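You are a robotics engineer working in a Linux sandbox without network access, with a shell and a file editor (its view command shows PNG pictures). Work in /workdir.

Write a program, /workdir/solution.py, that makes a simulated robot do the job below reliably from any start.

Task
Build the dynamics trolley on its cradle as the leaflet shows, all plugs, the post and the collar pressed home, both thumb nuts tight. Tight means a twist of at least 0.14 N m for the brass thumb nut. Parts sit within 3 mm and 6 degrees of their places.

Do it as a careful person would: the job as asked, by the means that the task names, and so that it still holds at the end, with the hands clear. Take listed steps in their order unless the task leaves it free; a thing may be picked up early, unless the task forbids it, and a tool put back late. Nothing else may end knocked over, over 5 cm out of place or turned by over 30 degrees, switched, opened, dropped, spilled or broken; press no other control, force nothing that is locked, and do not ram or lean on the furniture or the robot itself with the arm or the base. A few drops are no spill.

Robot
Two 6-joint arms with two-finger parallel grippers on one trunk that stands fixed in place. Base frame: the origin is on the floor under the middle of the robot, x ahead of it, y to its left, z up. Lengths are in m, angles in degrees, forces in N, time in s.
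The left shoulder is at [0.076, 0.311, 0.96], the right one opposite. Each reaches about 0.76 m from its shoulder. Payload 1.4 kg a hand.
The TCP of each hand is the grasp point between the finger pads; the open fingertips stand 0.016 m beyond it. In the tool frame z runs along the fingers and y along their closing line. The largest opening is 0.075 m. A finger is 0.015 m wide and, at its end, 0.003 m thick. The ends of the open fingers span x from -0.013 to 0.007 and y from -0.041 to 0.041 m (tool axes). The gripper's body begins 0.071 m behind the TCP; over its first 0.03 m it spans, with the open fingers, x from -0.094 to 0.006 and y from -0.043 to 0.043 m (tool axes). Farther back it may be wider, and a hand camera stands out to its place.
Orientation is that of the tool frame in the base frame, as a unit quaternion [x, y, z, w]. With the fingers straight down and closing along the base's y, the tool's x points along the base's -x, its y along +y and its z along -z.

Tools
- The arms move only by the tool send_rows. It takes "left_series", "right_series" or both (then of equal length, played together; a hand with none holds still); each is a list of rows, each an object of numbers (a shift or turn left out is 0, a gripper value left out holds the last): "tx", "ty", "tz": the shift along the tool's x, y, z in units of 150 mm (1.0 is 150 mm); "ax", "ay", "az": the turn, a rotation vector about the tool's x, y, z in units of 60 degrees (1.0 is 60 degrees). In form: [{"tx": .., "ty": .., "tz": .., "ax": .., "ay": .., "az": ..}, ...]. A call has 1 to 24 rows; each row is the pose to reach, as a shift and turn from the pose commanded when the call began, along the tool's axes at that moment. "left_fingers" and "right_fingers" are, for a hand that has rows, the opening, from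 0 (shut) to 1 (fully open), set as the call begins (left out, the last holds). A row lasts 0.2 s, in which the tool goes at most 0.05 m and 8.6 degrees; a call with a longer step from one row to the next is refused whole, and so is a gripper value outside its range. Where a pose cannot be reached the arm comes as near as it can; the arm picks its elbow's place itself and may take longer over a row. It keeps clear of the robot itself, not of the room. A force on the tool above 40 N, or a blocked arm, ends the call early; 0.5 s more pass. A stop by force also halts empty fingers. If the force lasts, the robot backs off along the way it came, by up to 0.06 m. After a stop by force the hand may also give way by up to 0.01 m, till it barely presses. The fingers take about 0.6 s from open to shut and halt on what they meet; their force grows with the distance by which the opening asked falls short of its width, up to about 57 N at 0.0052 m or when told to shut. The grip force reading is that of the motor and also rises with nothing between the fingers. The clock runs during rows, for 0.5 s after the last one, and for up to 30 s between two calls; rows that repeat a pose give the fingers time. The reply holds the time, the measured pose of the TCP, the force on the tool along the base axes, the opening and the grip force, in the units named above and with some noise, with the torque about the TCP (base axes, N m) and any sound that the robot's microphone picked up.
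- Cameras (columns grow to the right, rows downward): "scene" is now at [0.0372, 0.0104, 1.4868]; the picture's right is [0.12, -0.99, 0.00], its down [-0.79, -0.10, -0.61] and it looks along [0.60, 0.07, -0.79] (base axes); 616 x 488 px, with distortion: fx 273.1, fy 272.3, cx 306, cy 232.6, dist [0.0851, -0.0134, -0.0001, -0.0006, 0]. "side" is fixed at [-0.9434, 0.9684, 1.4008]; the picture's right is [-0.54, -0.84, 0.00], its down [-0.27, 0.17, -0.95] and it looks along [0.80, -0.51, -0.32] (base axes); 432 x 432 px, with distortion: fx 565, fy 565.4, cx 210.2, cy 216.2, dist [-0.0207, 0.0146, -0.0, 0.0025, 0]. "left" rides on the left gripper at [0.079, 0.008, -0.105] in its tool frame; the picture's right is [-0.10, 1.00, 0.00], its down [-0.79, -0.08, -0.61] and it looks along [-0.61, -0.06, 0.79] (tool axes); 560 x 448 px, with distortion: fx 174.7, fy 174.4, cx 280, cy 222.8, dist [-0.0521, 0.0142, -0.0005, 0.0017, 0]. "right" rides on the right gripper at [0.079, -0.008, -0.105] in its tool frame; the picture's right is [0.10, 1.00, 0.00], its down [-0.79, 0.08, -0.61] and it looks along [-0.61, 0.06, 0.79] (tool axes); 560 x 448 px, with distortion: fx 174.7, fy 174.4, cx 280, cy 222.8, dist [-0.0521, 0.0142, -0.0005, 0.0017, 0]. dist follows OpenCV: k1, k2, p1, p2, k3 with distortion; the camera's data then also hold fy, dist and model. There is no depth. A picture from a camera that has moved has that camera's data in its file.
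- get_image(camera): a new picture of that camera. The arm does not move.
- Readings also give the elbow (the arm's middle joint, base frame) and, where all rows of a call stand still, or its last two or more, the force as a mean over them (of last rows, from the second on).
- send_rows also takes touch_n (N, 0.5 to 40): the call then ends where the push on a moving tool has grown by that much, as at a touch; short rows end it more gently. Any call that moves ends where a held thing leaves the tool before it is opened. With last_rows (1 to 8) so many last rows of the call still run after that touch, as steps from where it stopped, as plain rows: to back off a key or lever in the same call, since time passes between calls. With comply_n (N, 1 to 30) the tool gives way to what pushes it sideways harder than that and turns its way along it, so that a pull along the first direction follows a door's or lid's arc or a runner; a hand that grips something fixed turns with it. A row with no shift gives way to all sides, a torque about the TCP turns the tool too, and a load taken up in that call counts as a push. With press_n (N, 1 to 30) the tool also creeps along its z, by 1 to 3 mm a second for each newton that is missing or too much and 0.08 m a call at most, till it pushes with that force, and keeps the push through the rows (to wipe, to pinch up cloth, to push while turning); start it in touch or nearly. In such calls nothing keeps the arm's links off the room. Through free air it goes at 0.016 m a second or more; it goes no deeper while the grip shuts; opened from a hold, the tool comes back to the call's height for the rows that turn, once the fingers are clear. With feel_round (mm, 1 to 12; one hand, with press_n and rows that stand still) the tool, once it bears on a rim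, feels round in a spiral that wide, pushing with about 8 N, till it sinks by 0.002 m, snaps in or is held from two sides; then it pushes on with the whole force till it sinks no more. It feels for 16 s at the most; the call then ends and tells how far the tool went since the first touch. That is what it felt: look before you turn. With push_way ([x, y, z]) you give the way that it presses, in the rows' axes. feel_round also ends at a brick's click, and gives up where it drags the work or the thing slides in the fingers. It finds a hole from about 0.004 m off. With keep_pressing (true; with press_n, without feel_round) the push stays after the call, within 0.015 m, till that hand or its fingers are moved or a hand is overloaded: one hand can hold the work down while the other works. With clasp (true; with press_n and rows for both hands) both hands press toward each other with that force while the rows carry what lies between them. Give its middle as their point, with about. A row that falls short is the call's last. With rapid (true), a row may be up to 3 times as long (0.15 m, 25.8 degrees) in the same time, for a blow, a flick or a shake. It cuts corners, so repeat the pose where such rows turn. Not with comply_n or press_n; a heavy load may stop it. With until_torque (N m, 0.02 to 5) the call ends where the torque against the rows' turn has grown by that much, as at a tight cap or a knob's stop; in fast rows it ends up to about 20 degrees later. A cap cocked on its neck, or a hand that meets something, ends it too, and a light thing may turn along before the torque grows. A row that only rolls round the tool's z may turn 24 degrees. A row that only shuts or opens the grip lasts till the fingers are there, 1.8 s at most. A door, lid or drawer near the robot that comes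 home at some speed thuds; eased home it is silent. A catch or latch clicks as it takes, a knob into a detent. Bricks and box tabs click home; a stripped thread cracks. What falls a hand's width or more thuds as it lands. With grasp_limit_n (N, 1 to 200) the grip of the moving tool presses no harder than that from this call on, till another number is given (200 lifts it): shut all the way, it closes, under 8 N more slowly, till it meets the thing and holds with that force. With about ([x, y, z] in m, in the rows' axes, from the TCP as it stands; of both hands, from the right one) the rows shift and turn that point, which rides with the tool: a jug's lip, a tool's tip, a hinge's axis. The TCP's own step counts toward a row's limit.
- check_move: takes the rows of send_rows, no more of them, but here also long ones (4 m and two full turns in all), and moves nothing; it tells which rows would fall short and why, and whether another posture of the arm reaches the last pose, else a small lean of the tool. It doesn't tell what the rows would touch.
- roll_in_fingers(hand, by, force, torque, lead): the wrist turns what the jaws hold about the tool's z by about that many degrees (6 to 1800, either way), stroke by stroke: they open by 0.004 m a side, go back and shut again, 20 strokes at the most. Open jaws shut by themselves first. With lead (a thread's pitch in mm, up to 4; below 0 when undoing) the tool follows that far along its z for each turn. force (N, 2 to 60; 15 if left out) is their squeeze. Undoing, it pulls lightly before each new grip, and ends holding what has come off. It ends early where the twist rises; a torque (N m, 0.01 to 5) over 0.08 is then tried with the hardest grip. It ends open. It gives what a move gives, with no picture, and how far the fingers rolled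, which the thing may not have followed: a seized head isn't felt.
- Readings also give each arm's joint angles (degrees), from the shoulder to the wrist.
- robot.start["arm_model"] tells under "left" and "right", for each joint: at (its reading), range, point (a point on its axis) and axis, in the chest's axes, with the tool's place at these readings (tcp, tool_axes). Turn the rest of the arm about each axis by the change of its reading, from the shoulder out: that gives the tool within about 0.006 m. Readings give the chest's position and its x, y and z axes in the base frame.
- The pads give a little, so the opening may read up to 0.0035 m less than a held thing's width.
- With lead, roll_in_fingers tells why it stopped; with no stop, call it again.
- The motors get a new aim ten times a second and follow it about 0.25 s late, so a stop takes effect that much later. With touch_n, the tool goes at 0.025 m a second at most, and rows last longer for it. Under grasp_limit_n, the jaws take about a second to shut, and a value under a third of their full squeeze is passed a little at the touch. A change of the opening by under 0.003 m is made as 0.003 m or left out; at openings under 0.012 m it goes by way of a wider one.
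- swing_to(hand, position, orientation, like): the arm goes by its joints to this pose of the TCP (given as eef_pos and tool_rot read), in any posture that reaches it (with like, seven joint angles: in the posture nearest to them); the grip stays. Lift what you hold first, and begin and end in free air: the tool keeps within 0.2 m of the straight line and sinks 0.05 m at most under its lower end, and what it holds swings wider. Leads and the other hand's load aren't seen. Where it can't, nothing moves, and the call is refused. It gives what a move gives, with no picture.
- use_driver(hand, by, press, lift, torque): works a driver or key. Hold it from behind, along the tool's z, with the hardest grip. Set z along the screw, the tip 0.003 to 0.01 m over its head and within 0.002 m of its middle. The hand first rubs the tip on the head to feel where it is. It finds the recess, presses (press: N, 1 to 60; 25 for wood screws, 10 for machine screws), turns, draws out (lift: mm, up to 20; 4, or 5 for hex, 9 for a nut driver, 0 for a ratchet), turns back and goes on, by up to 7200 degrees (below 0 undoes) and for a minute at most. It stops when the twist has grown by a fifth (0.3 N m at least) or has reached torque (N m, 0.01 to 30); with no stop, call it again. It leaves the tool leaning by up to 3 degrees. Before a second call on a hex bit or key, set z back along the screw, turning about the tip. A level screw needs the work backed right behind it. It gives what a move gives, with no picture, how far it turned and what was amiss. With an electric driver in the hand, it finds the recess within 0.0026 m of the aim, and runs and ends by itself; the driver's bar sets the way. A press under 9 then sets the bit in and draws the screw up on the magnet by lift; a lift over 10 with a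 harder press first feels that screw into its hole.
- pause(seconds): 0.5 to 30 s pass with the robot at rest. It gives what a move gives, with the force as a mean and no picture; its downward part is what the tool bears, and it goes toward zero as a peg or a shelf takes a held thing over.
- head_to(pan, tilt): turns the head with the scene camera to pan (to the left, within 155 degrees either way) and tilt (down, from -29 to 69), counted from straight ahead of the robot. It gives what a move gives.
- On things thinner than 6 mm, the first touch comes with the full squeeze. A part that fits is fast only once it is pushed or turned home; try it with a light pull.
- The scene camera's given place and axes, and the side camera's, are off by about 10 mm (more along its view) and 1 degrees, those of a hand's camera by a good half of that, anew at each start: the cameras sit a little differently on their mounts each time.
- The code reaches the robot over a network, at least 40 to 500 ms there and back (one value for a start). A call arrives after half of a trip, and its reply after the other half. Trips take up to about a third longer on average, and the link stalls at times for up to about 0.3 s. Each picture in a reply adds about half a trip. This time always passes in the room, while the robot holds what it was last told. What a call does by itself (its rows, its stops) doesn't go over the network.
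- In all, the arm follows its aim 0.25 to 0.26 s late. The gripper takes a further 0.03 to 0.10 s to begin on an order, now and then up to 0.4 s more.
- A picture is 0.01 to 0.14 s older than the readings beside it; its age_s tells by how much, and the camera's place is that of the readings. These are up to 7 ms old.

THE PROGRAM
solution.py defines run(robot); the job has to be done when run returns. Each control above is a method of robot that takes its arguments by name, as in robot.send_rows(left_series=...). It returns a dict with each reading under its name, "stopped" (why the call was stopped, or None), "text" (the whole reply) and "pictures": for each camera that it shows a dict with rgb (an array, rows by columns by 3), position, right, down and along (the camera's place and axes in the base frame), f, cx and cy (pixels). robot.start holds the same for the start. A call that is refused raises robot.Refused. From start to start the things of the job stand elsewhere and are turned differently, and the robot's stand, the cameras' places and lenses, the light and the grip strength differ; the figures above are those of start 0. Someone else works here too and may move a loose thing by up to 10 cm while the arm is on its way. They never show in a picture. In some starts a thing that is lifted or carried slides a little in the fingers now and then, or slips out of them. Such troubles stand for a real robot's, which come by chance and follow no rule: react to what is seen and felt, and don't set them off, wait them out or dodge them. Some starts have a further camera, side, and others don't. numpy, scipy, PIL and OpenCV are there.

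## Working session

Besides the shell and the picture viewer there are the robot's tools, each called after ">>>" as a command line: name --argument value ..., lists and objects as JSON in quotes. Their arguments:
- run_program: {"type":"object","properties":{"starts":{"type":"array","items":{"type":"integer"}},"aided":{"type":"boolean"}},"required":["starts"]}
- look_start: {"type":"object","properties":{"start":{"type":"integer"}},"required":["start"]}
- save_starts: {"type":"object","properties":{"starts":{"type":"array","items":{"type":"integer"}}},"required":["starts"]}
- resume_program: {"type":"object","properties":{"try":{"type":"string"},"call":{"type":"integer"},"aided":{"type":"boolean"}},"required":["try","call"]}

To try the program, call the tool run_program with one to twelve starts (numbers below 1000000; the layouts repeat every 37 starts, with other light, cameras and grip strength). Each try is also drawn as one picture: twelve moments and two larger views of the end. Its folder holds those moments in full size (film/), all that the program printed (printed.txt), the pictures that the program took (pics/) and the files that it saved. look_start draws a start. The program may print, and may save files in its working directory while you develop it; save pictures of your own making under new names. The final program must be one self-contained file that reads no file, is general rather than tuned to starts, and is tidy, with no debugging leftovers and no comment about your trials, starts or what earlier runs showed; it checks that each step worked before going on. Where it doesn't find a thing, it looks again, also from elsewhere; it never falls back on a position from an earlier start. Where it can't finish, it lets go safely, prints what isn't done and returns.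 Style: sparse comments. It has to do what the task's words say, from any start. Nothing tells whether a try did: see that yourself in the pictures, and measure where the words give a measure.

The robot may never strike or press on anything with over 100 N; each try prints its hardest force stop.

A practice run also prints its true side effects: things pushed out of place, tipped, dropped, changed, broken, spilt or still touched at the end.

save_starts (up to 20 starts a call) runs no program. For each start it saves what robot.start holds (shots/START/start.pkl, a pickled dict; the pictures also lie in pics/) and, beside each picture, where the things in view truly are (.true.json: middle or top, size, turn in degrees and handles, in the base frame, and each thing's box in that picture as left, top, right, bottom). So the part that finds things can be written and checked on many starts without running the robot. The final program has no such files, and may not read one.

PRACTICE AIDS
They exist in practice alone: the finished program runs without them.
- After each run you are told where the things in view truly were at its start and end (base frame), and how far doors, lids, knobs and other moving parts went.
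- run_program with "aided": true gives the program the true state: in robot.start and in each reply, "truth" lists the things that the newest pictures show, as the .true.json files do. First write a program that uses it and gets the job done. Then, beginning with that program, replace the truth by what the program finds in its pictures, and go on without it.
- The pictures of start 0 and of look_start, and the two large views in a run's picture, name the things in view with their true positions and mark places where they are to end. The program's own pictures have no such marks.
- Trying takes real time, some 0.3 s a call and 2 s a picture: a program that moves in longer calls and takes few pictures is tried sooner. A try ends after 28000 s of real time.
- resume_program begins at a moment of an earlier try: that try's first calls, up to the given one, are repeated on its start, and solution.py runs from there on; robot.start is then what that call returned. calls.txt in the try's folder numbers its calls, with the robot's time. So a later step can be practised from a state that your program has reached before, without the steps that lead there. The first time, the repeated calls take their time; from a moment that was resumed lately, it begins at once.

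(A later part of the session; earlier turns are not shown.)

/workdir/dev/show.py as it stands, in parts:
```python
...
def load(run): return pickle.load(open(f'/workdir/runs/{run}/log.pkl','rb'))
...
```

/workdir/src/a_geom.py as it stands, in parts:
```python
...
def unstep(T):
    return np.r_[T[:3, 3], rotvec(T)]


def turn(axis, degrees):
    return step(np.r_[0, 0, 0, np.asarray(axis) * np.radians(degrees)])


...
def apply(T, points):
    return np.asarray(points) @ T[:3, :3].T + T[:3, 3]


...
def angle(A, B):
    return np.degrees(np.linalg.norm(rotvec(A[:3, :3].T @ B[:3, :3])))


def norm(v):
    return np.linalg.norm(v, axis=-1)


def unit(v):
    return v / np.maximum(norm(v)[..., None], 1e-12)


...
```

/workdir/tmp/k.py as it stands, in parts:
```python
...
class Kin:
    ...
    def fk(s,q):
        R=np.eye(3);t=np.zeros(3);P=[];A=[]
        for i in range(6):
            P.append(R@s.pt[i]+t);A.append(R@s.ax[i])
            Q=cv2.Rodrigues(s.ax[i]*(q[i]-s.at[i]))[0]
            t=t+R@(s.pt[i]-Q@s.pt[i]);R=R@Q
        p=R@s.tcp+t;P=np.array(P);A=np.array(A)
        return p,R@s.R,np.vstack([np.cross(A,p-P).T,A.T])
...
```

View /workdir/tmp/a.png

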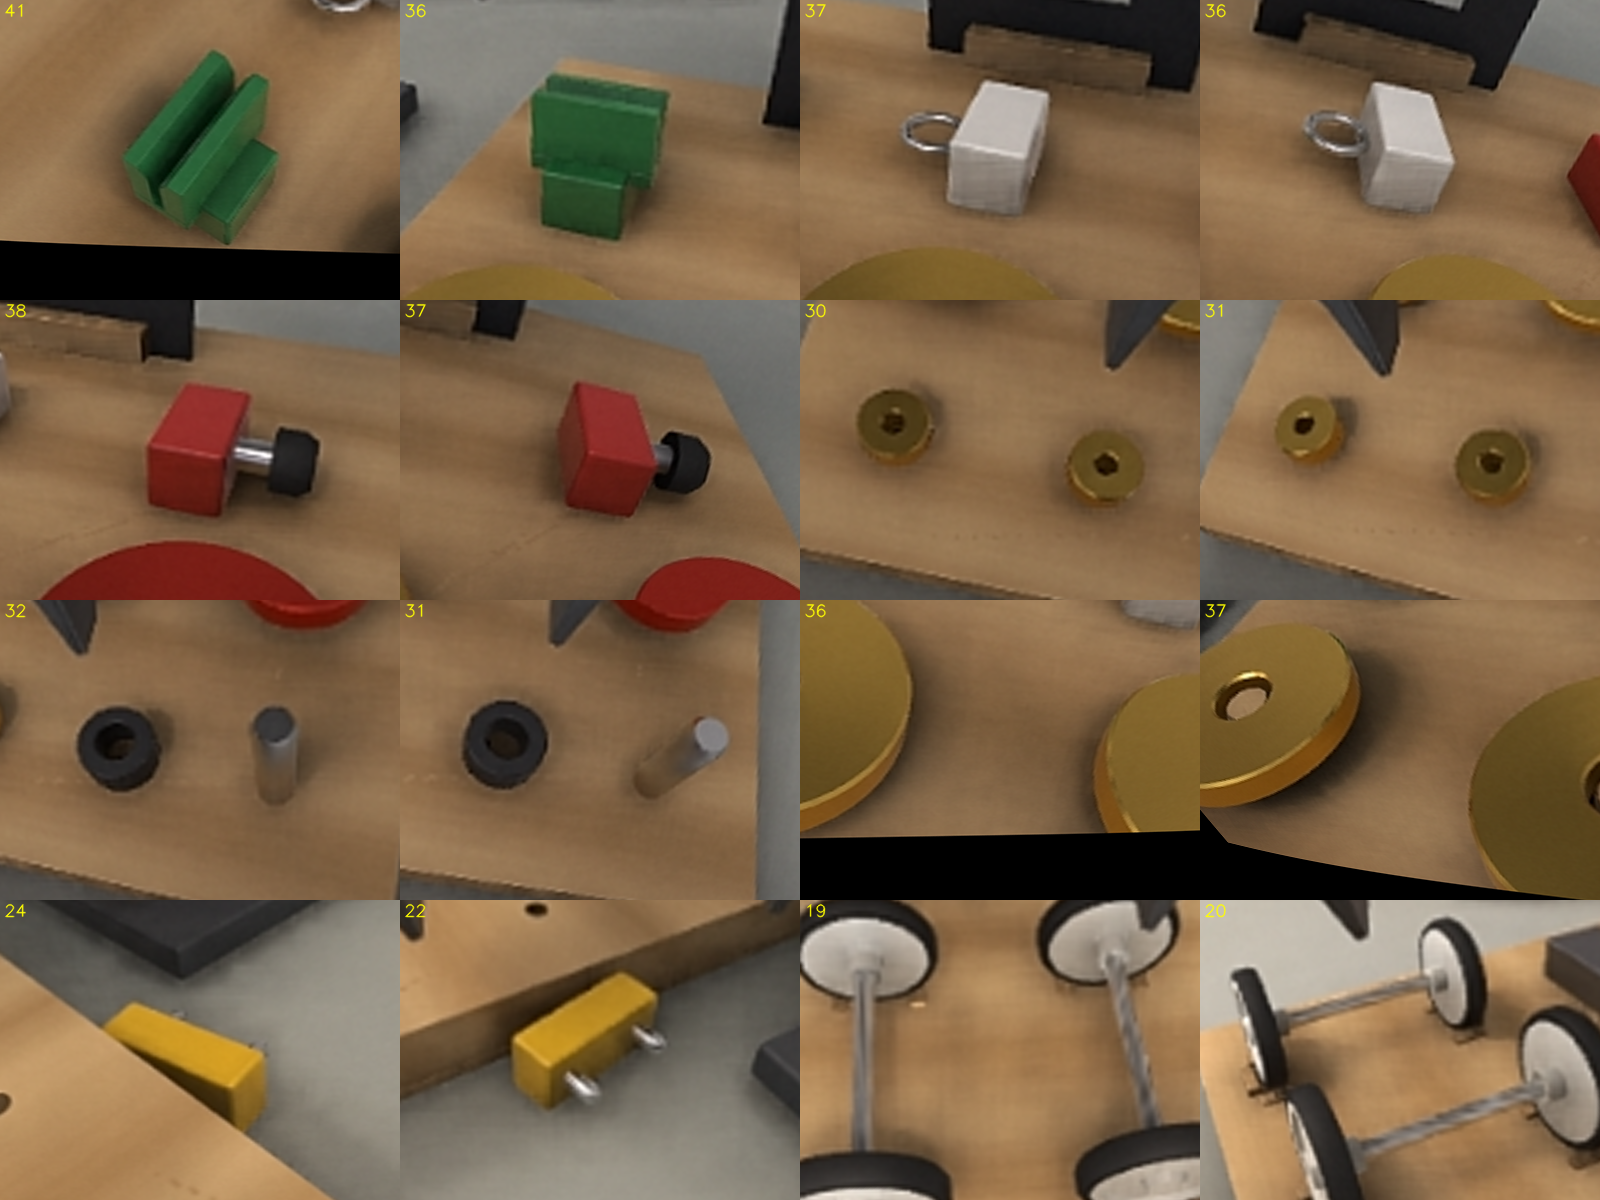

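```bash
cd /workdir; cat > tmp/id3.py <<'E'
import sys; sys.path.insert(0,'tmp')
from k import *
np.set_printoptions(precision=2,suppress=True,linewidth=170)
rec=pickle.load(open('runs/009_start5/rec.pkl','rb'))
m=pickle.load(open('shots/0/start.pkl','rb'))['arm_model']
print(rec[5]['r']['text'])
for h in ('left','right'):
    k=Kin(m[h]); X=[];Y=[]
    for x in rec:
        r=x['r']; q=np.radians(np.delete(r[h+'_joint angles'],2)); J=k.fk(q)[2]
        X.append(x['q'][h]-q); Y.append(-J.T@np.r_[r[h+'_ft_force'],r[h+'_ft_torque']])
    X=np.array(X);Y=np.array(Y)
    for j in range(6):
        A=np.c_[X[:,j],np.ones(len(X))]; c=np.linalg.lstsq(A,Y[:,j],rcond=None)[0]
        print(h,j,c,'res',(Y[:,j]-A@c).std().round(3),'range',np.degrees([X[:,j].min(),X[:,j].max()]))
print(m['left'])
E
python3 tmp/id3.py
```

```text
time_s: 14.4
left_eef_pos: [0.5212, 0.1201, 0.8889]
left_tool_rot: [0.001, 0.952, -0.008, 0.306]
left_ft_force: [0.9, 1.1, 1.3]
left_ft_torque: [0.03, 0.07, -0.09]
left_opening: 0.075
left_grasp_force: 0.1
left_joint angles: [23.9, 31.1, 0.0, 89.9, 25.5, 102.8, 19.9]
left_elbow: [0.203, 0.2369, 1.1861]
right_eef_pos: [0.451, -0.1999, 0.9048]
right_tool_rot: [-0.004, 0.939, 0.004, 0.345]
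right_ft_force: [0.2, -1.0, 1.8]
right_ft_torque: [-0.02, 0.06, 0.05]
right_opening: 0.075
right_grasp_force: 0.1
right_joint angles: [17.3, 7.7, 0.0, 120.4, 12.7, 100.5, 13.0]
right_elbow: [0.113, -0.283, 1.2221]
left joints allow a turn about the tool's z of: [140.0, -100.0]
right joints allow a turn about the tool's z of: [100.0, -130.0]
chest position: [-0.0001, -0.0, 0.9599]
chest axes: [[1.0, 0.0, 0.0], [0.0, 1.0, 0.0], [0.0, 0.0, 1.0]]
head pan, tilt: [-8.3, 51.4]
left 0 [36.08 -0.19] res 0.244 range [-0.2   0.71]
left 1 [30.93 -0.03] res 0.324 range [-1.83  1.86]
left 2 [24.65 -0.06] res 0.464 range [-1.44  1.16]
left 3 [-0.67 -0.03] res 0.278 range [-1.62  1.01]
left 4 [-6.92  0.02] res 0.086 range [-0.91  1.2 ]
left 5 [ 8.01 -0.01] res 0.037 range [-0.66  0.81]
right 0 [27.27  0.03] res 0.206 range [-0.78  0.7 ]
right 1 [35.26  0.11] res 0.262 range [-1.75  1.01]
right 2 [48.23  0.04] res 0.385 range [-1.19  0.98]
right 3 [-8.92  0.02] res 0.209 range [-0.93  1.54]
right 4 [-8.54  0.01] res 0.088 range [-1.04  1.05]
right 5 [7.65 0.01] res 0.038 range [-0.74  0.79]
{'at': [-34.6, 5.18, 0.0, 97.11, 78.17, 90.49, -34.1], 'range': [[-148.0, 173.0], [-88.0, 118.0], [0.0, 0.0], [2.0, 175.0], [-88.0, 88.0], [2.0, 178.0], [-118.0, 118.0]], 'point': [[0.06, 0.3, -0.0409], [0.0765, 0.3113, 0.0], [0.0765, 0.3113, 0.0], [0.0961, 0.3249, 0.2629], [0.3036, 0.4681, 0.2694], [0.3357, 0.4902, 0.1951], [0.3027, 0.4678, 0.1601]], 'axis': [[0.0, 0.0, -1.0], [-0.5679, 0.8231, 0.0], [0.0, 0.0, 0.0], [-0.5679, 0.8231, 0.0], [-0.5679, 0.8231, 0.0], [0.8231, 0.5679, -0.0079], [0.0114, -0.0025, 0.9999]], 'slides': [False, False, False, False, False, False, False], 'tcp': [0.2573, 0.4678, 0.0296], 'tool_axes': [[-0.9999, -0.0088, 0.0113], [-0.0088, 1.0, 0.0026], [-0.0114, 0.0025, -0.9999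]]}
```

```bash
cd /workdir; cat >> tmp/id3.py <<'E'
print('----')
h='left';k=Kin(m[h]); X=[];Y=[];F=[]
for x in rec:
    r=x['r']; q=np.radians(np.delete(r[h+'_joint angles'],2)); J=k.fk(q)[2]
    X.append(x['q'][h]-q); Y.append(-J.T@np.r_[r[h+'_ft_force'],r[h+'_ft_torque']]); F.append(np.r_[r[h+'_ft_force'],r[h+'_ft_torque']])
X=np.array(X);Y=np.array(Y);F=np.array(F)
for i in list(range(2,41,6))+list(range(43,82,6))+list(range(84,130,4)): print(rec[i]['tag'],np.degrees(X[i]),Y[i],F[i], rec[i]['r'].get(h+'_mean force'))
E
python3 tmp/id3.py | sed -n '/----/,$p'; grep -h -A3 -i "stop\|force" runs/008*/printed.txt | head -40; ls runs
```

```text
----
up [ 0.46  1.12  0.81 -0.84  0.85  0.46] [ 0.22  0.82  0.62  0.17 -0.07  0.04] [ 0.4   0.4   1.8  -0.01  0.06 -0.04] None
up [ 0.46  1.02  0.51 -0.64  0.55  0.56] [ 0.6   0.57  0.12 -0.13 -0.19  0.09] [-0.5   1.6   1.4  -0.03  0.03 -0.05] None
up [ 0.56  1.12  0.81 -0.74  0.75  0.66] [ 0.1   0.82  0.52  0.08 -0.04  0.05] [ 0.    0.3   1.9   0.01  0.08 -0.04] None
up [ 0.56  1.12  0.81 -0.84  0.95  0.56] [ 0.44  0.7   0.3  -0.08 -0.17  0.09] [-0.2   1.1   1.8   0.03  0.1  -0.03] None
up [ 0.46  1.02  1.01 -1.04  0.65  0.66] [ 0.26  0.81  0.79  0.31 -0.09  0.06] [ 1.2   0.2   1.7   0.01  0.08 -0.05] None
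up [ 0.66  0.92  0.91 -0.94  0.85  0.66] [ 0.27  0.4  -0.11 -0.26 -0.12  0.12] [-1.1   1.2   1.2   0.02  0.03 -0.07] None
up [ 0.66  0.92  0.91 -0.94  0.65  0.76] [ 0.41  0.36 -0.29 -0.41 -0.16  0.15] [-1.5   1.7   1.3   0.02  0.06 -0.08] None
down [ 0.01 -1.23 -0.64  0.31 -0.5  -0.29] [-0.17 -0.68 -0.67 -0.27  0.04 -0.08] [-1.   -0.2  -1.4   0.01 -0.06  0.09] None
down [-0.09 -1.43  0.06 -0.39 -0.6  -0.29] [-0.11 -0.91 -0.75 -0.26  0.04 -0.03] [-0.6  -0.1  -1.9   0.01 -0.04  0.04] None
down [-0.09 -1.63 -0.24 -0.19 -0.5  -0.29] [ 0.04 -0.4   0.35  0.48 -0.01 -0.07] [ 2.4  -0.9  -1.3   0.01 -0.03  0.05] None
down [-0.09 -1.83 -0.34 -0.19 -0.6  -0.39] [-0.6  -1.27 -1.24 -0.51  0.24 -0.08] [-1.9  -0.7  -2.6  -0.03 -0.06  0.04] None
down [-0.09 -1.63 -0.54  0.01 -0.5  -0.49] [-0.11 -0.43  0.02  0.22  0.05 -0.06] [ 1.1  -0.7  -1.2  -0.01 -0.05  0.03] None
down [-0.09 -1.33 -0.74  0.31 -0.6  -0.39] [-0.11 -1.08 -0.41  0.11  0.06 -0.02] [ 1.3  -0.7  -2.5   0.02 -0.03  0.  ] None
down [ 0.01 -1.53 -0.64  0.01 -0.7  -0.29] [-0.27 -1.13 -1.09 -0.45  0.12 -0.  ] [-1.3  -0.1  -2.3  -0.01 -0.03 -0.01] None
dither [ 0.36  0.8  -0.81 -0.41 -0.04  0.15] [-0.04 -0.67 -1.02 -0.61  0.03  0.09] [-2.    0.8  -1.    0.02  0.03 -0.05] None
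dither [ 0.39 -0.34 -0.11 -0.43  0.07  0.13] [-0.26 -0.04 -0.04 -0.04  0.09 -0.01] [-0.2  -0.5   0.    0.02  0.04  0.  ] None
dither [ 0.21  0.27 -0.45 -0.41 -0.   -0.02] [-0.08 -0.21 -0.53 -0.36  0.02  0.02] [-1.5  0.4 -0.2  0.   0.   0. ] None
dither2 [ 0.32  0.2   0.07 -0.56  0.02  0.04] [ 0.34  0.29  0.37  0.19 -0.1   0.01] [ 0.9   0.4   0.5  -0.02  0.01  0.  ] None
dither2 [ 0.15  0.   -0.92 -0.16 -0.08  0.03] [ 0.02 -0.42 -0.28 -0.07  0.01  0.04] [ 0.1   0.1  -0.9   0.01  0.   -0.04] None
dither2 [ 0.52 -0.47  0.05 -0.08  0.12  0.44] [-0.44  0.36  0.45  0.21  0.11 -0.03] [ 0.4  -1.1   0.7   0.04  0.02  0.  ] None
pre [ 0.22 -1.37 -1.26  0.96 -0.43 -0.39] [-0.37 -0.51 -0.27  0.03  0.12 -0.05] [ 0.   -0.8  -1.3  -0.01 -0.1   0.01] None
pre [ 0.09 -1.55 -0.86  0.52 -0.63 -0.33] [ 0.01 -1.26 -0.98 -0.3   0.03 -0.03] [-0.4   0.1  -2.7  -0.02 -0.05  0.03] None
pre [-0.01 -1.32 -1.27  0.87 -0.37 -0.44] [-0.19 -1.1  -0.66 -0.06  0.1  -0.1 ] [ 0.2  -0.6  -2.6  -0.04 -0.09  0.06] None
pre [-0.2  -0.82 -1.38  0.59 -0.91 -0.46] [-0.54 -0.89 -0.41  0.05  0.21 -0.11] [ 0.4  -1.4  -2.1  -0.02 -0.05  0.05] None
pre [-0.02 -0.94 -1.12  0.5  -0.53 -0.4 ] [-0.07 -0.54 -0.42 -0.12 -0.01 -0.05] [-0.3  -0.2  -1.2   0.02 -0.06  0.07] None
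pre [-0.02 -1.24 -0.58  0.14 -0.51 -0.5 ] [-0.13 -0.84 -0.2   0.19  0.06 -0.1 ] [ 1.4  -0.9  -2.   -0.01 -0.03  0.07] None
004_start2
005_start0
006_start7
007_start7
008_start5
009_start5
```

```bash
cd /workdir; cat > src/d_chain.py <<'E'
class Chain:
    """The kinematics of one arm."""

    STRAIGHT = np.radians([0, 0, 90, 0, 90, 0])

    def __init__(self, model, chest):
        self.used = norm(np.array(model['axis'])) > 0.5
        self.limits = np.radians(model['range'])[self.used]
        self.zero = np.radians(model['at'])[self.used]
        self.points = (np.array(model['point'])[self.used] + chest) * 1000
        self.axes = unit(np.array(model['axis'])[self.used])
        self.tool = at(*(np.array(model['tcp']) + chest) * 1000)
        self.tool[:3, :3] = Rotation.from_matrix(np.transpose(model['tool_axes'])).as_matrix()
        self.tool, self.points, self.axes = self.frames(self.STRAIGHT)
        self.zero = self.STRAIGHT
        self.signs = np.sign((self.axes * [EZ, -EY, -EY, -EY, EZ, EX]).sum(1))
        self.wrist = np.r_[self.points[4, :2], self.points[5, 2]]

    def frames(self, q):
        """The tool's pose, and a point on each joint's axis with its direction."""
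        R, t = np.eye(3), np.zeros(3)
        points, axes = np.empty((2, 6, 3))
        for j, (point, axis) in enumerate(zip(self.points, self.axes)):
            points[j], axes[j] = R @ point + t, R @ axis
            R = R @ cv2.Rodrigues(axis * (q[j] - self.zero[j]))[0]
            t = points[j] - R @ point
        T = at(*t)
        T[:3, :3] = R
        return T @ self.tool, points, axes

    def pose(self, q):
        return self.frames(q)[0]

    def jacobian(self, q, point=np.zeros(3)):
        """Shift of a point that rides with the tool, and the tool's turn, for each joint."""
        _, points, axes = self.frames(q)
        return np.vstack([np.cross(axes, point - points).T, axes.T])

    def solve(self, T):
        """Joint angles for one or many poses; NaN where the arm is too short."""
        D = T @ inv(self.tool)
        ahead, side = D[..., :3, 0], D[..., :3, 1]
        wrist = D[..., :3, :3] @ self.wrist + D[..., :3, 3]
        flat = (wrist - self.points[0])[..., :2] @ [1, 1j]
        yaw = np.angle(flat)
        aim = ahead[..., :2] @ [1, 1j] * np.exp(-1j * yaw)
        pitch = np.arctan2(ahead[..., 2], aim.real)
        shoulder, elbow, hand, end = np.vstack([self.points[1:4], self.wrist])[:, ::2] @ [1, 1j]
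        upper, fore = elbow - shoulder, hand - elbow
        goal = self.points[0, 0] + np.abs(flat) + 1j * wrist[..., 2] - shoulder - (end - hand) * np.exp(1j * pitch)
        cosine = (np.abs(goal) ** 2 - abs(upper) ** 2 - abs(fore) ** 2) / (2 * abs(upper * fore))
        bend = -np.arccos(np.where(np.abs(cosine) <= 1, cosine, np.nan)) - np.angle(fore / upper)
        with np.errstate(invalid='ignore'):
            lift = np.angle(goal / (upper + fore * np.exp(1j * bend)))
        up = np.stack([-np.sin(pitch) * np.cos(yaw), -np.sin(pitch) * np.sin(yaw), np.cos(pitch)], -1)
        roll = np.arctan2((side * up).sum(-1), (side * np.cross(up, ahead)).sum(-1))
        angles = np.stack([yaw, lift, bend, pitch - lift - bend, np.arcsin(np.clip(aim.imag, -1, 1)), roll], -1)
        return self.STRAIGHT + ((angles + np.pi) % (2 * np.pi) - np.pi) * self.signs

    def room(self, q):
        """Degrees left to the nearest joint limit or awkward posture."""
        low = np.maximum(self.limits[:, 0], np.radians([-100, -60, 22, -90, 15, -180]))
        high = np.minimum(self.limits[:, 1], np.radians([100, 110, 160, 90, 165, 180]))
        return np.nan_to_num(np.degrees(np.minimum(q - low, high - q).min(-1)), nan=-99.0)
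E
cat > tmp/t1.py <<'E'
import pickle,time
for f in ('a_geom','d_chain'): exec(open(f'src/{f}.py').read())
np.set_printoptions(precision=3,suppress=True,linewidth=170)
rng=np.random.default_rng(0)
for s in (0,5,11):
  d=pickle.load(open(f'shots/{s}/start.pkl','rb'))
  for h in HANDS:
    c=Chain(d['arm_model'][h],np.array(d['chest position']))
    Q=c.STRAIGHT+rng.uniform(-1,1,(50,6))
    T=np.array([c.pose(q) for q in Q]); print(h,d['chest position'],c.signs,np.degrees(np.nanmax(np.abs(c.solve(T)-Q),0)),c.tool[:3,3],c.limits.ravel()*57.3 if s==0 else '')
print([k for k in d])
rec=pickle.load(open('runs/009_start5/rec.pkl','rb')); d=pickle.load(open(f'shots/5/start.pkl','rb'))
for h in HANDS:
    c=Chain(d['arm_model'][h],np.array([0,0,.96])); E=[]
    for x in rec:
        r=x['r']; T=at(*np.array(r[h+'_eef_pos'])*1000); T[:3,:3]=Rotation.from_quat(r[h+'_tool_rot']).as_matrix()
        q=np.radians(r[h+'_joint angles'])[c.used]; E.append(np.r_[np.degrees(c.solve(T)-q),c.pose(q)[:3,3]-T[:3,3]])
    print(np.mean(E,0),np.std(E,0))
print(r[h+'_eef_pos'],r[h+'_tool_rot'],list(r))
print({k:v for k,v in d['pictures']['left'].items() if k!='rgb'})
E
python3 tmp/t1.py
```

```text
left [0.0, 0.0, 0.96] [-1. -1. -1. -1.  1. -1.] [180.037  31.418   9.422 100.201  71.795 180.032] [ 565.292  300.074 1240.061] [-148.011  173.013  -88.006  118.009    2.     175.013  -88.006   88.006    2.     178.013 -118.009  118.009]
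right [0.0, 0.0, 0.96] [ 1. -1. -1. -1. -1.  1.] [180.035  50.452   8.057 196.927  70.411 180.041] [ 565.292 -299.983 1240.1  ] [-148.011  173.013  -88.006  118.009    2.     175.013  -88.006   88.006    2.     178.013 -118.009  118.009]
left [-0.0001, -0.0, 0.9599] [-1. -1. -1. -1.  1. -1.] [179.995  69.14   18.268  99.999  38.023 181.089] [ 565.131  299.975 1239.818] 
right [-0.0001, -0.0, 0.9599] [ 1. -1. -1. -1. -1.  1.] [180.01   43.558   8.504 108.672 107.03  180.152] [ 565.212 -299.946 1239.864] 
left [0.0001, 0.0, 0.9601] [-1. -1. -1. -1.  1. -1.] [180.007  77.548  21.503 184.749 112.227 180.007] [ 565.362  299.94  1240.047] 
right [0.0001, 0.0, 0.9601] [ 1. -1. -1. -1. -1.  1.] [180.03   54.011  17.062 163.01   91.534 180.05 ] [ 565.44  -299.999 1240.061] 
['stopped', 'text', 'time_s', 'left_eef_pos', 'left_tool_rot', 'left_ft_force', 'left_ft_torque', 'left_opening', 'left_grasp_force', 'left_joint angles', 'left_elbow', 'right_eef_pos', 'right_tool_rot', 'right_ft_force', 'right_ft_torque', 'right_opening', 'right_grasp_force', 'right_joint angles', 'right_elbow', 'chest position', 'chest axes', 'head pan, tilt', 'pictures', 'arm_model']
[-0.004  0.007 -0.012  0.001  0.003  0.008 -0.057  0.051 -0.026] [0.036 0.047 0.084 0.089 0.059 0.05  0.207 0.294 0.32 ]
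[-0.002  0.002 -0.007 -0.001  0.006  0.003 -0.046  0.01  -0.033] [0.043 0.045 0.069 0.078 0.067 0.056 0.229 0.255 0.292]
[0.4481, -0.1948, 0.8948] [0.0, 0.941, 0.001, 0.339] ['stopped', 'text', 'time_s', 'left_eef_pos', 'left_tool_rot', 'left_ft_force', 'left_ft_torque', 'left_opening', 'left_grasp_force', 'left_joint angles', 'left_elbow', 'right_eef_pos', 'right_tool_rot', 'right_ft_force', 'right_ft_torque', 'right_opening', 'right_grasp_force', 'right_joint angles', 'right_elbow', "left joints allow a turn about the tool's z of", "right joints allow a turn about the tool's z of", 'chest position', 'chest axes', 'head pan, tilt', 'truth', 'pictures']
{'position': array([0.229, 0.387, 1.095]), 'right': array([0.087, 0.996, 0.004]), 'down': array([ 0.8  , -0.072,  0.596]), 'along': array([ 0.594, -0.049, -0.803]), 'f': 174.7, 'cx': 280.0, 'cy': 222.8, 'fy': 174.4, 'dist': array([-0.052,  0.014, -0.001,  0.002,  0.   ]), 'model': 'radial', 'age_s': 0.024}
```

```bash
cd /workdir; cat > solution.py <<'E'
import pickle
for f in ('a_geom','d_chain'): exec(open(f'/workdir/src/{f}.py').read())
np.set_printoptions(precision=2,suppress=True,linewidth=170)
DOWN=turn(EY,180)
def run(robot):
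    h='left'; c=Chain(robot.start['arm_model'][h],np.array([0,0,.96])); rec=[]; S={}
    def pose(r):
        T=at(*np.array(r[h+'_eef_pos'])*1000); T[:3,:3]=Rotation.from_quat(r[h+'_tool_rot']).as_matrix(); return T
    def goq(q,tag,hold=3,per=3.,**kw):
        n=int(np.degrees(np.abs(q-S['a']).max())/per)+1; B=inv(c.pose(S['a']))
        rows=[dict(zip(('tx','ty','tz','ax','ay','az'),map(float,unstep(B@c.pose(S['a']+(q-S['a'])*min(1,(i+1)/n)))/np.r_[[150]*3,[np.pi/3]*3]))) for i in range(n+hold)]
        r=robot.send_rows(left_series=rows,**kw); S['a']=q; S['r']=r; S['q']=c.solve(pose(r))
        rec.append(dict(tag=tag,a=q,r=r)); pickle.dump(rec,open('rec.pkl','wb'))
        print(tag,pose(r)[:3,3],'dq',np.degrees(q-S['q']),r.get(h+'_mean force'),r[h+'_ft_force'],r[h+'_ft_torque'],r['stopped'])
        return r
    def swing(T):
        robot.swing_to(hand=h,position=(T[:3,3]/1000).tolist(),orientation=Rotation.from_matrix(T[:3,:3]).as_quat().tolist()); S['a']=c.solve(T)
    K=np.array([60,60,60,10,10,10.])
    for pitch,yaw in ((0,0),(35,0)):
        O=turn(EZ,yaw)@turn(EY,-pitch)@DOWN
        swing(at(410,130,820)@O); goq(S['a'],'shut',left_fingers=0.15)
        goq(c.solve(at(410,130,765)@O),'near'); goq(c.solve(at(410,130,735)@O),'touch')
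        q0=S['q']; tip=apply(c.pose(q0),[0,0,16]); J=c.jacobian(q0,tip)[:3]/1000
        for F in ([0,0,-5],[0,0,-10],[0,0,-15],[3,0,-15],[-3,0,-15],[0,4,-15],[0,-4,-15],[0,0,-20],[0,0,-25],[0,0,-15],[0,0,-5]):
            goq(q0+J.T@F/K,'press%s'%F)
        goq(q0,'off'); goq(c.solve(at(410,130,770)@O),'up')
        goq(c.solve(at(410,130,745)@O),'touch')
        way=(O[:3,:3].T@-EZ).tolist()
        for N in (10,20):
            r=robot.send_rows(left_series=[{}]*20,press_n=N,push_way=way); print(N,r['text'][:420].replace('\n','; '))
        r=robot.send_rows(left_series=[dict(zip(('tx','ty','tz'),-np.array(way)*.1*(i+1))) for i in range(5)]); print(r['text'][:220].replace('\n','; '))
E
```

```text
(no output)
```

>>> run_program --starts '[0]' --aided true

```text
start 0: the program ran to its end; ended at 86 s after 42 calls; force stops 0; side effects: none; picture: runs/010_start0/film.png
truly, at the start (base frame, m): wheel set middle [0.4, 0.535, 0.785], turned -93.0 degrees; wheel set middle [0.396, 0.457, 0.785], turned -93.0 degrees; ballast block middle [0.509, 0.514, 0.772], turned -93.0 degrees; trolley deck middle [0.571, 0.451, 0.779], turned -93.0 degrees; brass mass middle [0.447, -0.135, 0.776], turned 177.0 degrees; brass mass middle [0.444, -0.215, 0.776], turned 177.0 degrees; red mass middle [0.44, -0.295, 0.777], turned 177.0 degrees; timing card middle [0.578, -0.221, 0.789], turned -93.0 degrees; axle keeper middle [0.313, 0.451, 0.749], turned 100.0 degrees; brass thumb nut middle [0.372, -0.127, 0.769], turned 177.0 degrees; axle keeper middle [0.379, 0.3, 0.749], turned 6.0 degrees; brass thumb nut middle [0.369, -0.192, 0.769], turned 177.0 degrees; mass post middle [0.365, -0.297, 0.778], turned 177.0 degrees; grip collar middle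 [0.367, -0.247, 0.769], turned 177.0 degrees; card clip middle [0.517, -0.133, 0.773], turned -93.0 degrees; red buffer middle [0.51, -0.293, 0.766], turned -93.0 degrees
truly, at the end (base frame, m): wheel set middle [0.4, 0.535, 0.785], turned -93.0 degrees; wheel set middle [0.396, 0.457, 0.785], turned -93.0 degrees; ballast block middle [0.509, 0.514, 0.772], turned -93.0 degrees; trolley deck middle [0.571, 0.451, 0.779], turned -93.0 degrees; brass mass middle [0.447, -0.135, 0.776], turned 177.0 degrees; brass mass middle [0.444, -0.215, 0.776], turned 177.0 degrees; red mass middle [0.44, -0.295, 0.777], turned 177.0 degrees; timing card middle [0.578, -0.221, 0.789], turned -93.0 degrees; axle keeper middle [0.313, 0.451, 0.749], turned 100.0 degrees; brass thumb nut middle [0.372, -0.127, 0.769], turned 177.0 degrees; axle keeper middle [0.379, 0.3, 0.749], turned 6.0 degrees; brass thumb nut middle [0.369, -0.192, 0.769], turned 177.0 degrees; mass post middle [0.365, -0.297, 0.778], turned 177.0 degrees; grip collar middle [0.367, -0.247, 0.769], turned 177.0 degrees; card clip middle [0.517, -0.133, 0.773], turned -93.0 degrees; red buffer middle [0.51, -0.293, 0.766], turned -93.0 degrees
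-0.05] None
press[-3, 0, -15] [403.4 128.7 749.4] dq [ 0.16  5.88  3.85 11.52 -3.45  0.22] [-1.58, 1.56, 23.56] [-1.0, 1.3, 23.1] [-0.19, -0.17, -0.09] None
press[0, 4, -15] [405.2 132.9 749.5] dq [-1.31  5.75  3.58 10.79  1.   -0.7 ] [-2.81, -2.84, 21.82] [-2.9, -2.9, 22.8] [-0.14, -0.07, -0.03] None
press[0, -4, -15] [407.2 125.3 751.8] dq [ 0.95  4.94  2.27  5.71 -5.8   1.12] [-3.18, 5.75, 21.28] [-4.0, 5.9, 20.4] [-0.14, -0.1, -0.02] None
press[0, 0, -20] [402.5 131.9 745.4] dq [-0.02  6.54  3.7  11.21 -3.03  0.25] [-2.21, -0.22, 25.96] [-2.5, -0.4, 25.5] [-0.09, -0.14, 0.03] None
press[0, 0, -25] [401.6 132.4 744.8] dq [-0.03  8.31  4.76 13.98 -3.85  0.44] [-1.23, -0.2, 29.66] [-1.4, -0.4, 29.8] [-0.1, -0.18, 0.02] None
press[0, 0, -15] [407.2 129.6 750.8] dq [-0.    5.37  2.76  8.73 -2.28  0.35] [-3.3, 0.34, 21.49] [-2.7, 0.2, 21.1] [-0.12, -0.13, 0.01] None
press[0, 0, -5] [410.3 128.5 753.2] dq [ 0.08  1.92  0.77  3.2  -0.68  0.17] [-2.34, 0.25, 7.82] [-1.2, -0.2, 7.6] [-0.1, -0.1, 0.02] None
off [411.1 128.4 754.3] dq [ 0.05  0.22 -0.21  0.14 -0.03  0.09] [-1.99, 0.09, 1.87] [-2.2, 0.3, 2.6] [-0.02, -0.05, 0.03] None
up [407.7 130.7 763.6] dq [ 0.   -1.   -0.25  0.76  0.33  0.55] [0.26, -0.41, -2.22] [-0.9, 0.2, -2.1] [-0.05, -0.01, 0.01] None
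touch [409.  129.3 753.9] dq [-0.15  1.78  0.31 -2.39  0.11  0.37] [-3.56, 0.95, 8.5] [-4.5, 0.4, 9.5] [-0.05, 0.09, -0.07] None
10 time_s: 79.5; left_eef_pos: [0.4089, 0.1293, 0.7538]; left_tool_rot: [0.005, 0.954, 0.001, 0.298]; left_ft_force: [-5.7, 2.3, 11.6]; left_mean force: [-5.34, 1.74, 11.96]; left_ft_torque: [-0.06, 0.11, -0.05]; left_opening: 0.0106; left_grasp_force: 0.0; left_joint angles: [30.5, 30.9, 0.0, 128.3, -10.1, 106.7, 25.2]; left_elbow: [0.1941, 0.2211, 1.187]; right_eef_pos: [0.266, -0.457, 0.9874]; right_tool_rot: [0.005, 1.0, -0.00
20 time_s: 84.3; left_eef_pos: [0.4089, 0.1292, 0.7531]; left_tool_rot: [0.006, 0.954, 0.005, 0.301]; left_ft_force: [-10.4, 3.8, 20.7]; left_mean force: [-10.16, 3.18, 21.2]; left_ft_torque: [-0.12, 0.11, -0.03]; left_opening: 0.0106; left_grasp_force: 0.2; left_joint angles: [30.8, 31.1, 0.0, 128.3, -10.3, 107.3, 25.2]; left_elbow: [0.194, 0.22, 1.186]; right_eef_pos: [0.266, -0.457, 0.9874]; right_tool_rot: [0.005, 1.0, -0.005,
time_s: 86.0; left_eef_pos: [0.4105, 0.1296, 0.8009]; left_tool_rot: [0.005, 0.953, 0.003, 0.303]; left_ft_force: [0.1, -1.0, -1.6]; left_ft_torque: [0.02, -0.06, 0.01]; left_opening: 0.0109; left_grasp_force: 0.0; left_joint a
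```

```bash
cd /workdir; cut -c1-200 runs/010_start0/printed.txt | head -30; cat > tmp/id4.py <<'E'
import pickle
for f in ('a_geom','d_chain'): exec(open(f'/workdir/src/{f}.py').read())
np.set_printoptions(precision=2,suppress=True,linewidth=170)
rec=pickle.load(open('runs/010_start0/rec.pkl','rb')); d=pickle.load(open('shots/0/start.pkl','rb')); h='left'
c=Chain(d['arm_model'][h],np.array([0,0,.96])); X=[];Y=[]
for x in rec:
    r=x['r']
    if not x['tag'].startswith('press'): continue
    T=at(*np.array(r[h+'_eef_pos'])*1000); T[:3,:3]=Rotation.from_quat(r[h+'_tool_rot']).as_matrix(); q=c.solve(T)
    J=c.jacobian(q,T[:3,3]); J[:3]/=1000
    X.append(x['a']-q); Y.append(-J.T@np.r_[r[h+'_mean force'],r[h+'_ft_torque']])
X=np.array(X);Y=np.array(Y)
for sl in (slice(0,11),slice(11,22),slice(0,22)):
  print([ '%.1f %+.2f (%.2f)'%(*np.polyfit(X[sl,j],Y[sl,j],1),(Y[sl,j]-np.polyval(np.polyfit(X[sl,j],Y[sl,j],1),X[sl,j])).std()) for j in range(6)])
E
python3 tmp/id4.py
```

```text
shut [405.2 130.1 822.2] dq [-0.18  0.5  -0.46 -0.66  0.27  0.28] [-2.29, 0.96, 0.04] [-2.1, 0.6, -0.7] [-0.01, 0.05, -0.06] None
near [412.5 126.7 774.4] dq [-0.22  1.12  0.5  -0.76  0.25  0.24] [0.48, 0.01, 1.01] [0.2, 1.0, 2.7] [-0.03, 0.03, -0.01] None
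touch [412.4 126.4 755.4] dq [-0.2   2.37  1.02 -2.85  0.39  0.25] [-0.74, 0.17, 10.3] [-1.1, 0.8, 9.6] [0.13, -0.05, -0.01] None
press[0, 0, -5] [412.2 126.3 755.7] dq [-0.03  1.84  0.8  -1.12  0.53  0.07] [1.12, -0.45, 7.49] [1.9, -0.5, 6.8] [0.05, 0.07, 0.01] None
press[0, 0, -10] [411.8 125.9 755.1] dq [-0.15  3.54  1.61 -2.16  0.95  0.05] [0.83, -0.31, 12.07] [0.4, 0.4, 13.3] [0.08, 0.09, -0.01] None
press[0, 0, -15] [411.5 126.5 754.4] dq [-0.15  5.39  2.13 -2.95  1.33 -0.07] [0.66, -0.49, 17.63] [0.7, 0.2, 18.5] [0.12, 0.11, 0.0] None
press[3, 0, -15] [413.1 127.  754.3] dq [-0.48  4.58  1.53 -7.19  2.58 -0.14] [-5.14, 0.9, 18.06] [-4.8, 0.8, 19.1] [0.12, 0.05, 0.03] None
press[-3, 0, -15] [407.7 126.5 753.5] dq [0.21 5.81 3.07 0.56 0.29 0.03] [4.94, -1.46, 19.78] [5.0, -0.8, 20.1] [0.17, 0.05, -0.05] None
press[0, 4, -15] [412.  128.8 754.3] dq [-1.27  5.51  3.09 -1.09  4.93 -0.85] [0.12, -4.16, 18.6] [0.2, -3.8, 18.3] [0.09, 0.02, 0.01] None
press[0, -4, -15] [410.5 123.  754.7] dq [ 0.92  4.85  1.94 -5.64 -1.94  0.88] [-0.84, 3.97, 17.92] [-2.1, 3.4, 18.9] [0.16, 0.03, -0.02] None
press[0, 0, -20] [411.5 127.1 753.9] dq [-0.05  6.84  3.39 -4.51  1.89 -0.1 ] [-0.68, 0.15, 24.87] [-1.0, 0.4, 24.6] [0.16, 0.02, 0.01] None
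press[0, 0, -25] [408.6 128.5 750.6] dq [-0.07  8.24  3.95 -5.61  2.33 -0.13] [0.01, -0.19, 29.98] [0.6, -0.3, 30.7] [0.15, 0.0, -0.02] None
press[0, 0, -15] [411.8 127.  754.3] dq [ 0.01  5.    2.78 -3.63  1.51 -0.02] [-0.72, 0.14, 18.86] [-1.3, 0.1, 19.3] [0.09, 0.01, 0.01] None
press[0, 0, -5] [412.5 126.6 755.8] dq [ 0.02  1.6   1.24 -1.58  0.51  0.01] [-0.19, -0.32, 7.98] [-0.3, -0.2, 7.4] [0.05, -0.01, -0.03] None
off [412.4 126.3 756.4] dq [ 0.02 -0.07  0.37 -0.5   0.09  0.02] [-0.16, -0.31, 1.89] [-0.6, -0.9, 0.6] [0.01, -0.03, 0.0] None
up [408.2 128.7 760.7] dq [-0.11 -1.63  0.44  0.39  0.47  0.24] [2.89, -1.4, -1.66] [2.5, -0.8, -2.1] [-0.07, -0.02, 0.0] None
touch [413.8 126.2 756. ] dq [-0.13  1.23  0.74 -1.02  0.47  0.33] [0.22, 0.0, 3.22] [0.0, -0.2, 3.1] [0.05, 0.05, -0.03] None
10 time_s: 36.2; left_eef_pos: [0.4138, 0.1261, 0.7552]; left_tool_rot: [0.004, 1.0, -0.007, 0.006]; left_ft_force: [-2.2, -0.8, 11.6]; left_mean force: [-1.11, 0.28, 10.05]; left_ft_torque: [0.09, -0
20 time_s: 41.0; left_eef_pos: [0.4139, 0.1259, 0.7542]; left_tool_rot: [0.003, 1.0, -0.007, 0.003]; left_ft_force: [-4.4, 1.4, 21.0]; left_mean force: [-3.68, 1.82, 19.11]; left_ft_torque: [0.18, 0.0
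time_s: 42.8; left_eef_pos: [0.4083, 0.1294, 0.7722]; left_tool_rot: [0.003, 1.0, -0.003, -0.006]; left_ft_force: [0.8, -0.9, -1.2]; left_ft_torque: [0.01, -0.06, -0.02]; left_opening: 0.0109; left_gr
shut [407.8 129.7 815.1] dq [ 0.05 -1.05  0.81 -1.17  0.73  0.59] [2.77, -1.76, -0.74] [3.1, -1.5, -1.0] [0.07, 0.08, -0.04] None
near [411.8 127.3 770.5] dq [ 0.06  0.79  0.48 -0.85  0.72  0.4 ] [0.31, -0.48, 1.8] [0.3, 0.1, 0.8] [0.02, 0.08, 0.01] None
touch [411.1 127.8 753.5] dq [-0.12  3.51  0.54 -3.88  0.28  0.43] [-6.59, 2.33, 15.39] [-7.1, 2.2, 16.3] [-0.07, 0.1, -0.02] None
press[0, 0, -5] [410.2 127.8 753.4] dq [-0.05  1.88  1.04  2.76 -0.75  0.16] [-2.23, 0.35, 10.14] [-1.0, -0.4, 8.3] [-0.1, -0.04, -0.01] None
press[0, 0, -10] [408.8 127.5 752.6] dq [-0.12  3.61  2.24  5.24 -1.44  0.1 ] [-0.96, 0.88, 13.21] [-1.7, 1.5, 13.8] [-0.1, -0.05, -0.03] None
press[0, 0, -15] [406.9 128.8 750.9] dq [-0.09  5.34  3.02  8.27 -2.23  0.21] [-2.63, 1.1, 21.96] [-2.5, 0.3, 22.6] [-0.12, -0.03, -0.05] None
press[3, 0, -15] [409.2 128.7 751.9] dq [-0.47  4.81  1.97  5.18 -1.03  0.18] [-4.96, 0.94, 20.69] [-5.8, 1.0, 20.1] [-0.15, -0.04, -0.05] None
press[-3, 0, -15] [403.4 128.7 749.4] dq [ 0.16  5.88  3.85 11.52 -3.45  0.22] [-1.58, 1.56, 23.56] [-1.0, 1.3, 23.1] [-0.19, -0.17, -0.09] None
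press[0, 4, -15] [405.2 132.9 749.5] dq [-1.31  5.75  3.58 10.79  1.   -0.7 ] [-2.81, -2.84, 21.82] [-2.9, -2.9, 22.8] [-0.14, -0.07, -0.03] None
press[0, -4, -15] [407.2 125.3 751.8] dq [ 0.95  4.94  2.27  5.71 -5.8   1.12] [-3.18, 5.75, 21.28] [-4.0, 5.9, 20.4] [-0.14, -0.1, -0.02] None
['68.2 +0.04 (0.11)', '70.5 +0.50 (0.38)', '72.0 +0.04 (0.58)', '16.1 +0.13 (0.10)', '9.7 +0.03 (0.02)', '11.8 -0.00 (0.02)']
['69.3 -0.10 (0.24)', '72.3 +0.59 (0.30)', '73.7 +0.03 (0.24)', '9.9 -0.07 (0.10)', '10.1 +0.01 (0.05)', '9.9 -0.06 (0.05)']
['68.7 -0.03 (0.20)', '71.5 +0.54 (0.37)', '73.4 +0.02 (0.45)', '10.9 -0.18 (0.19)', '10.1 +0.01 (0.04)', '9.5 -0.03 (0.05)']
```

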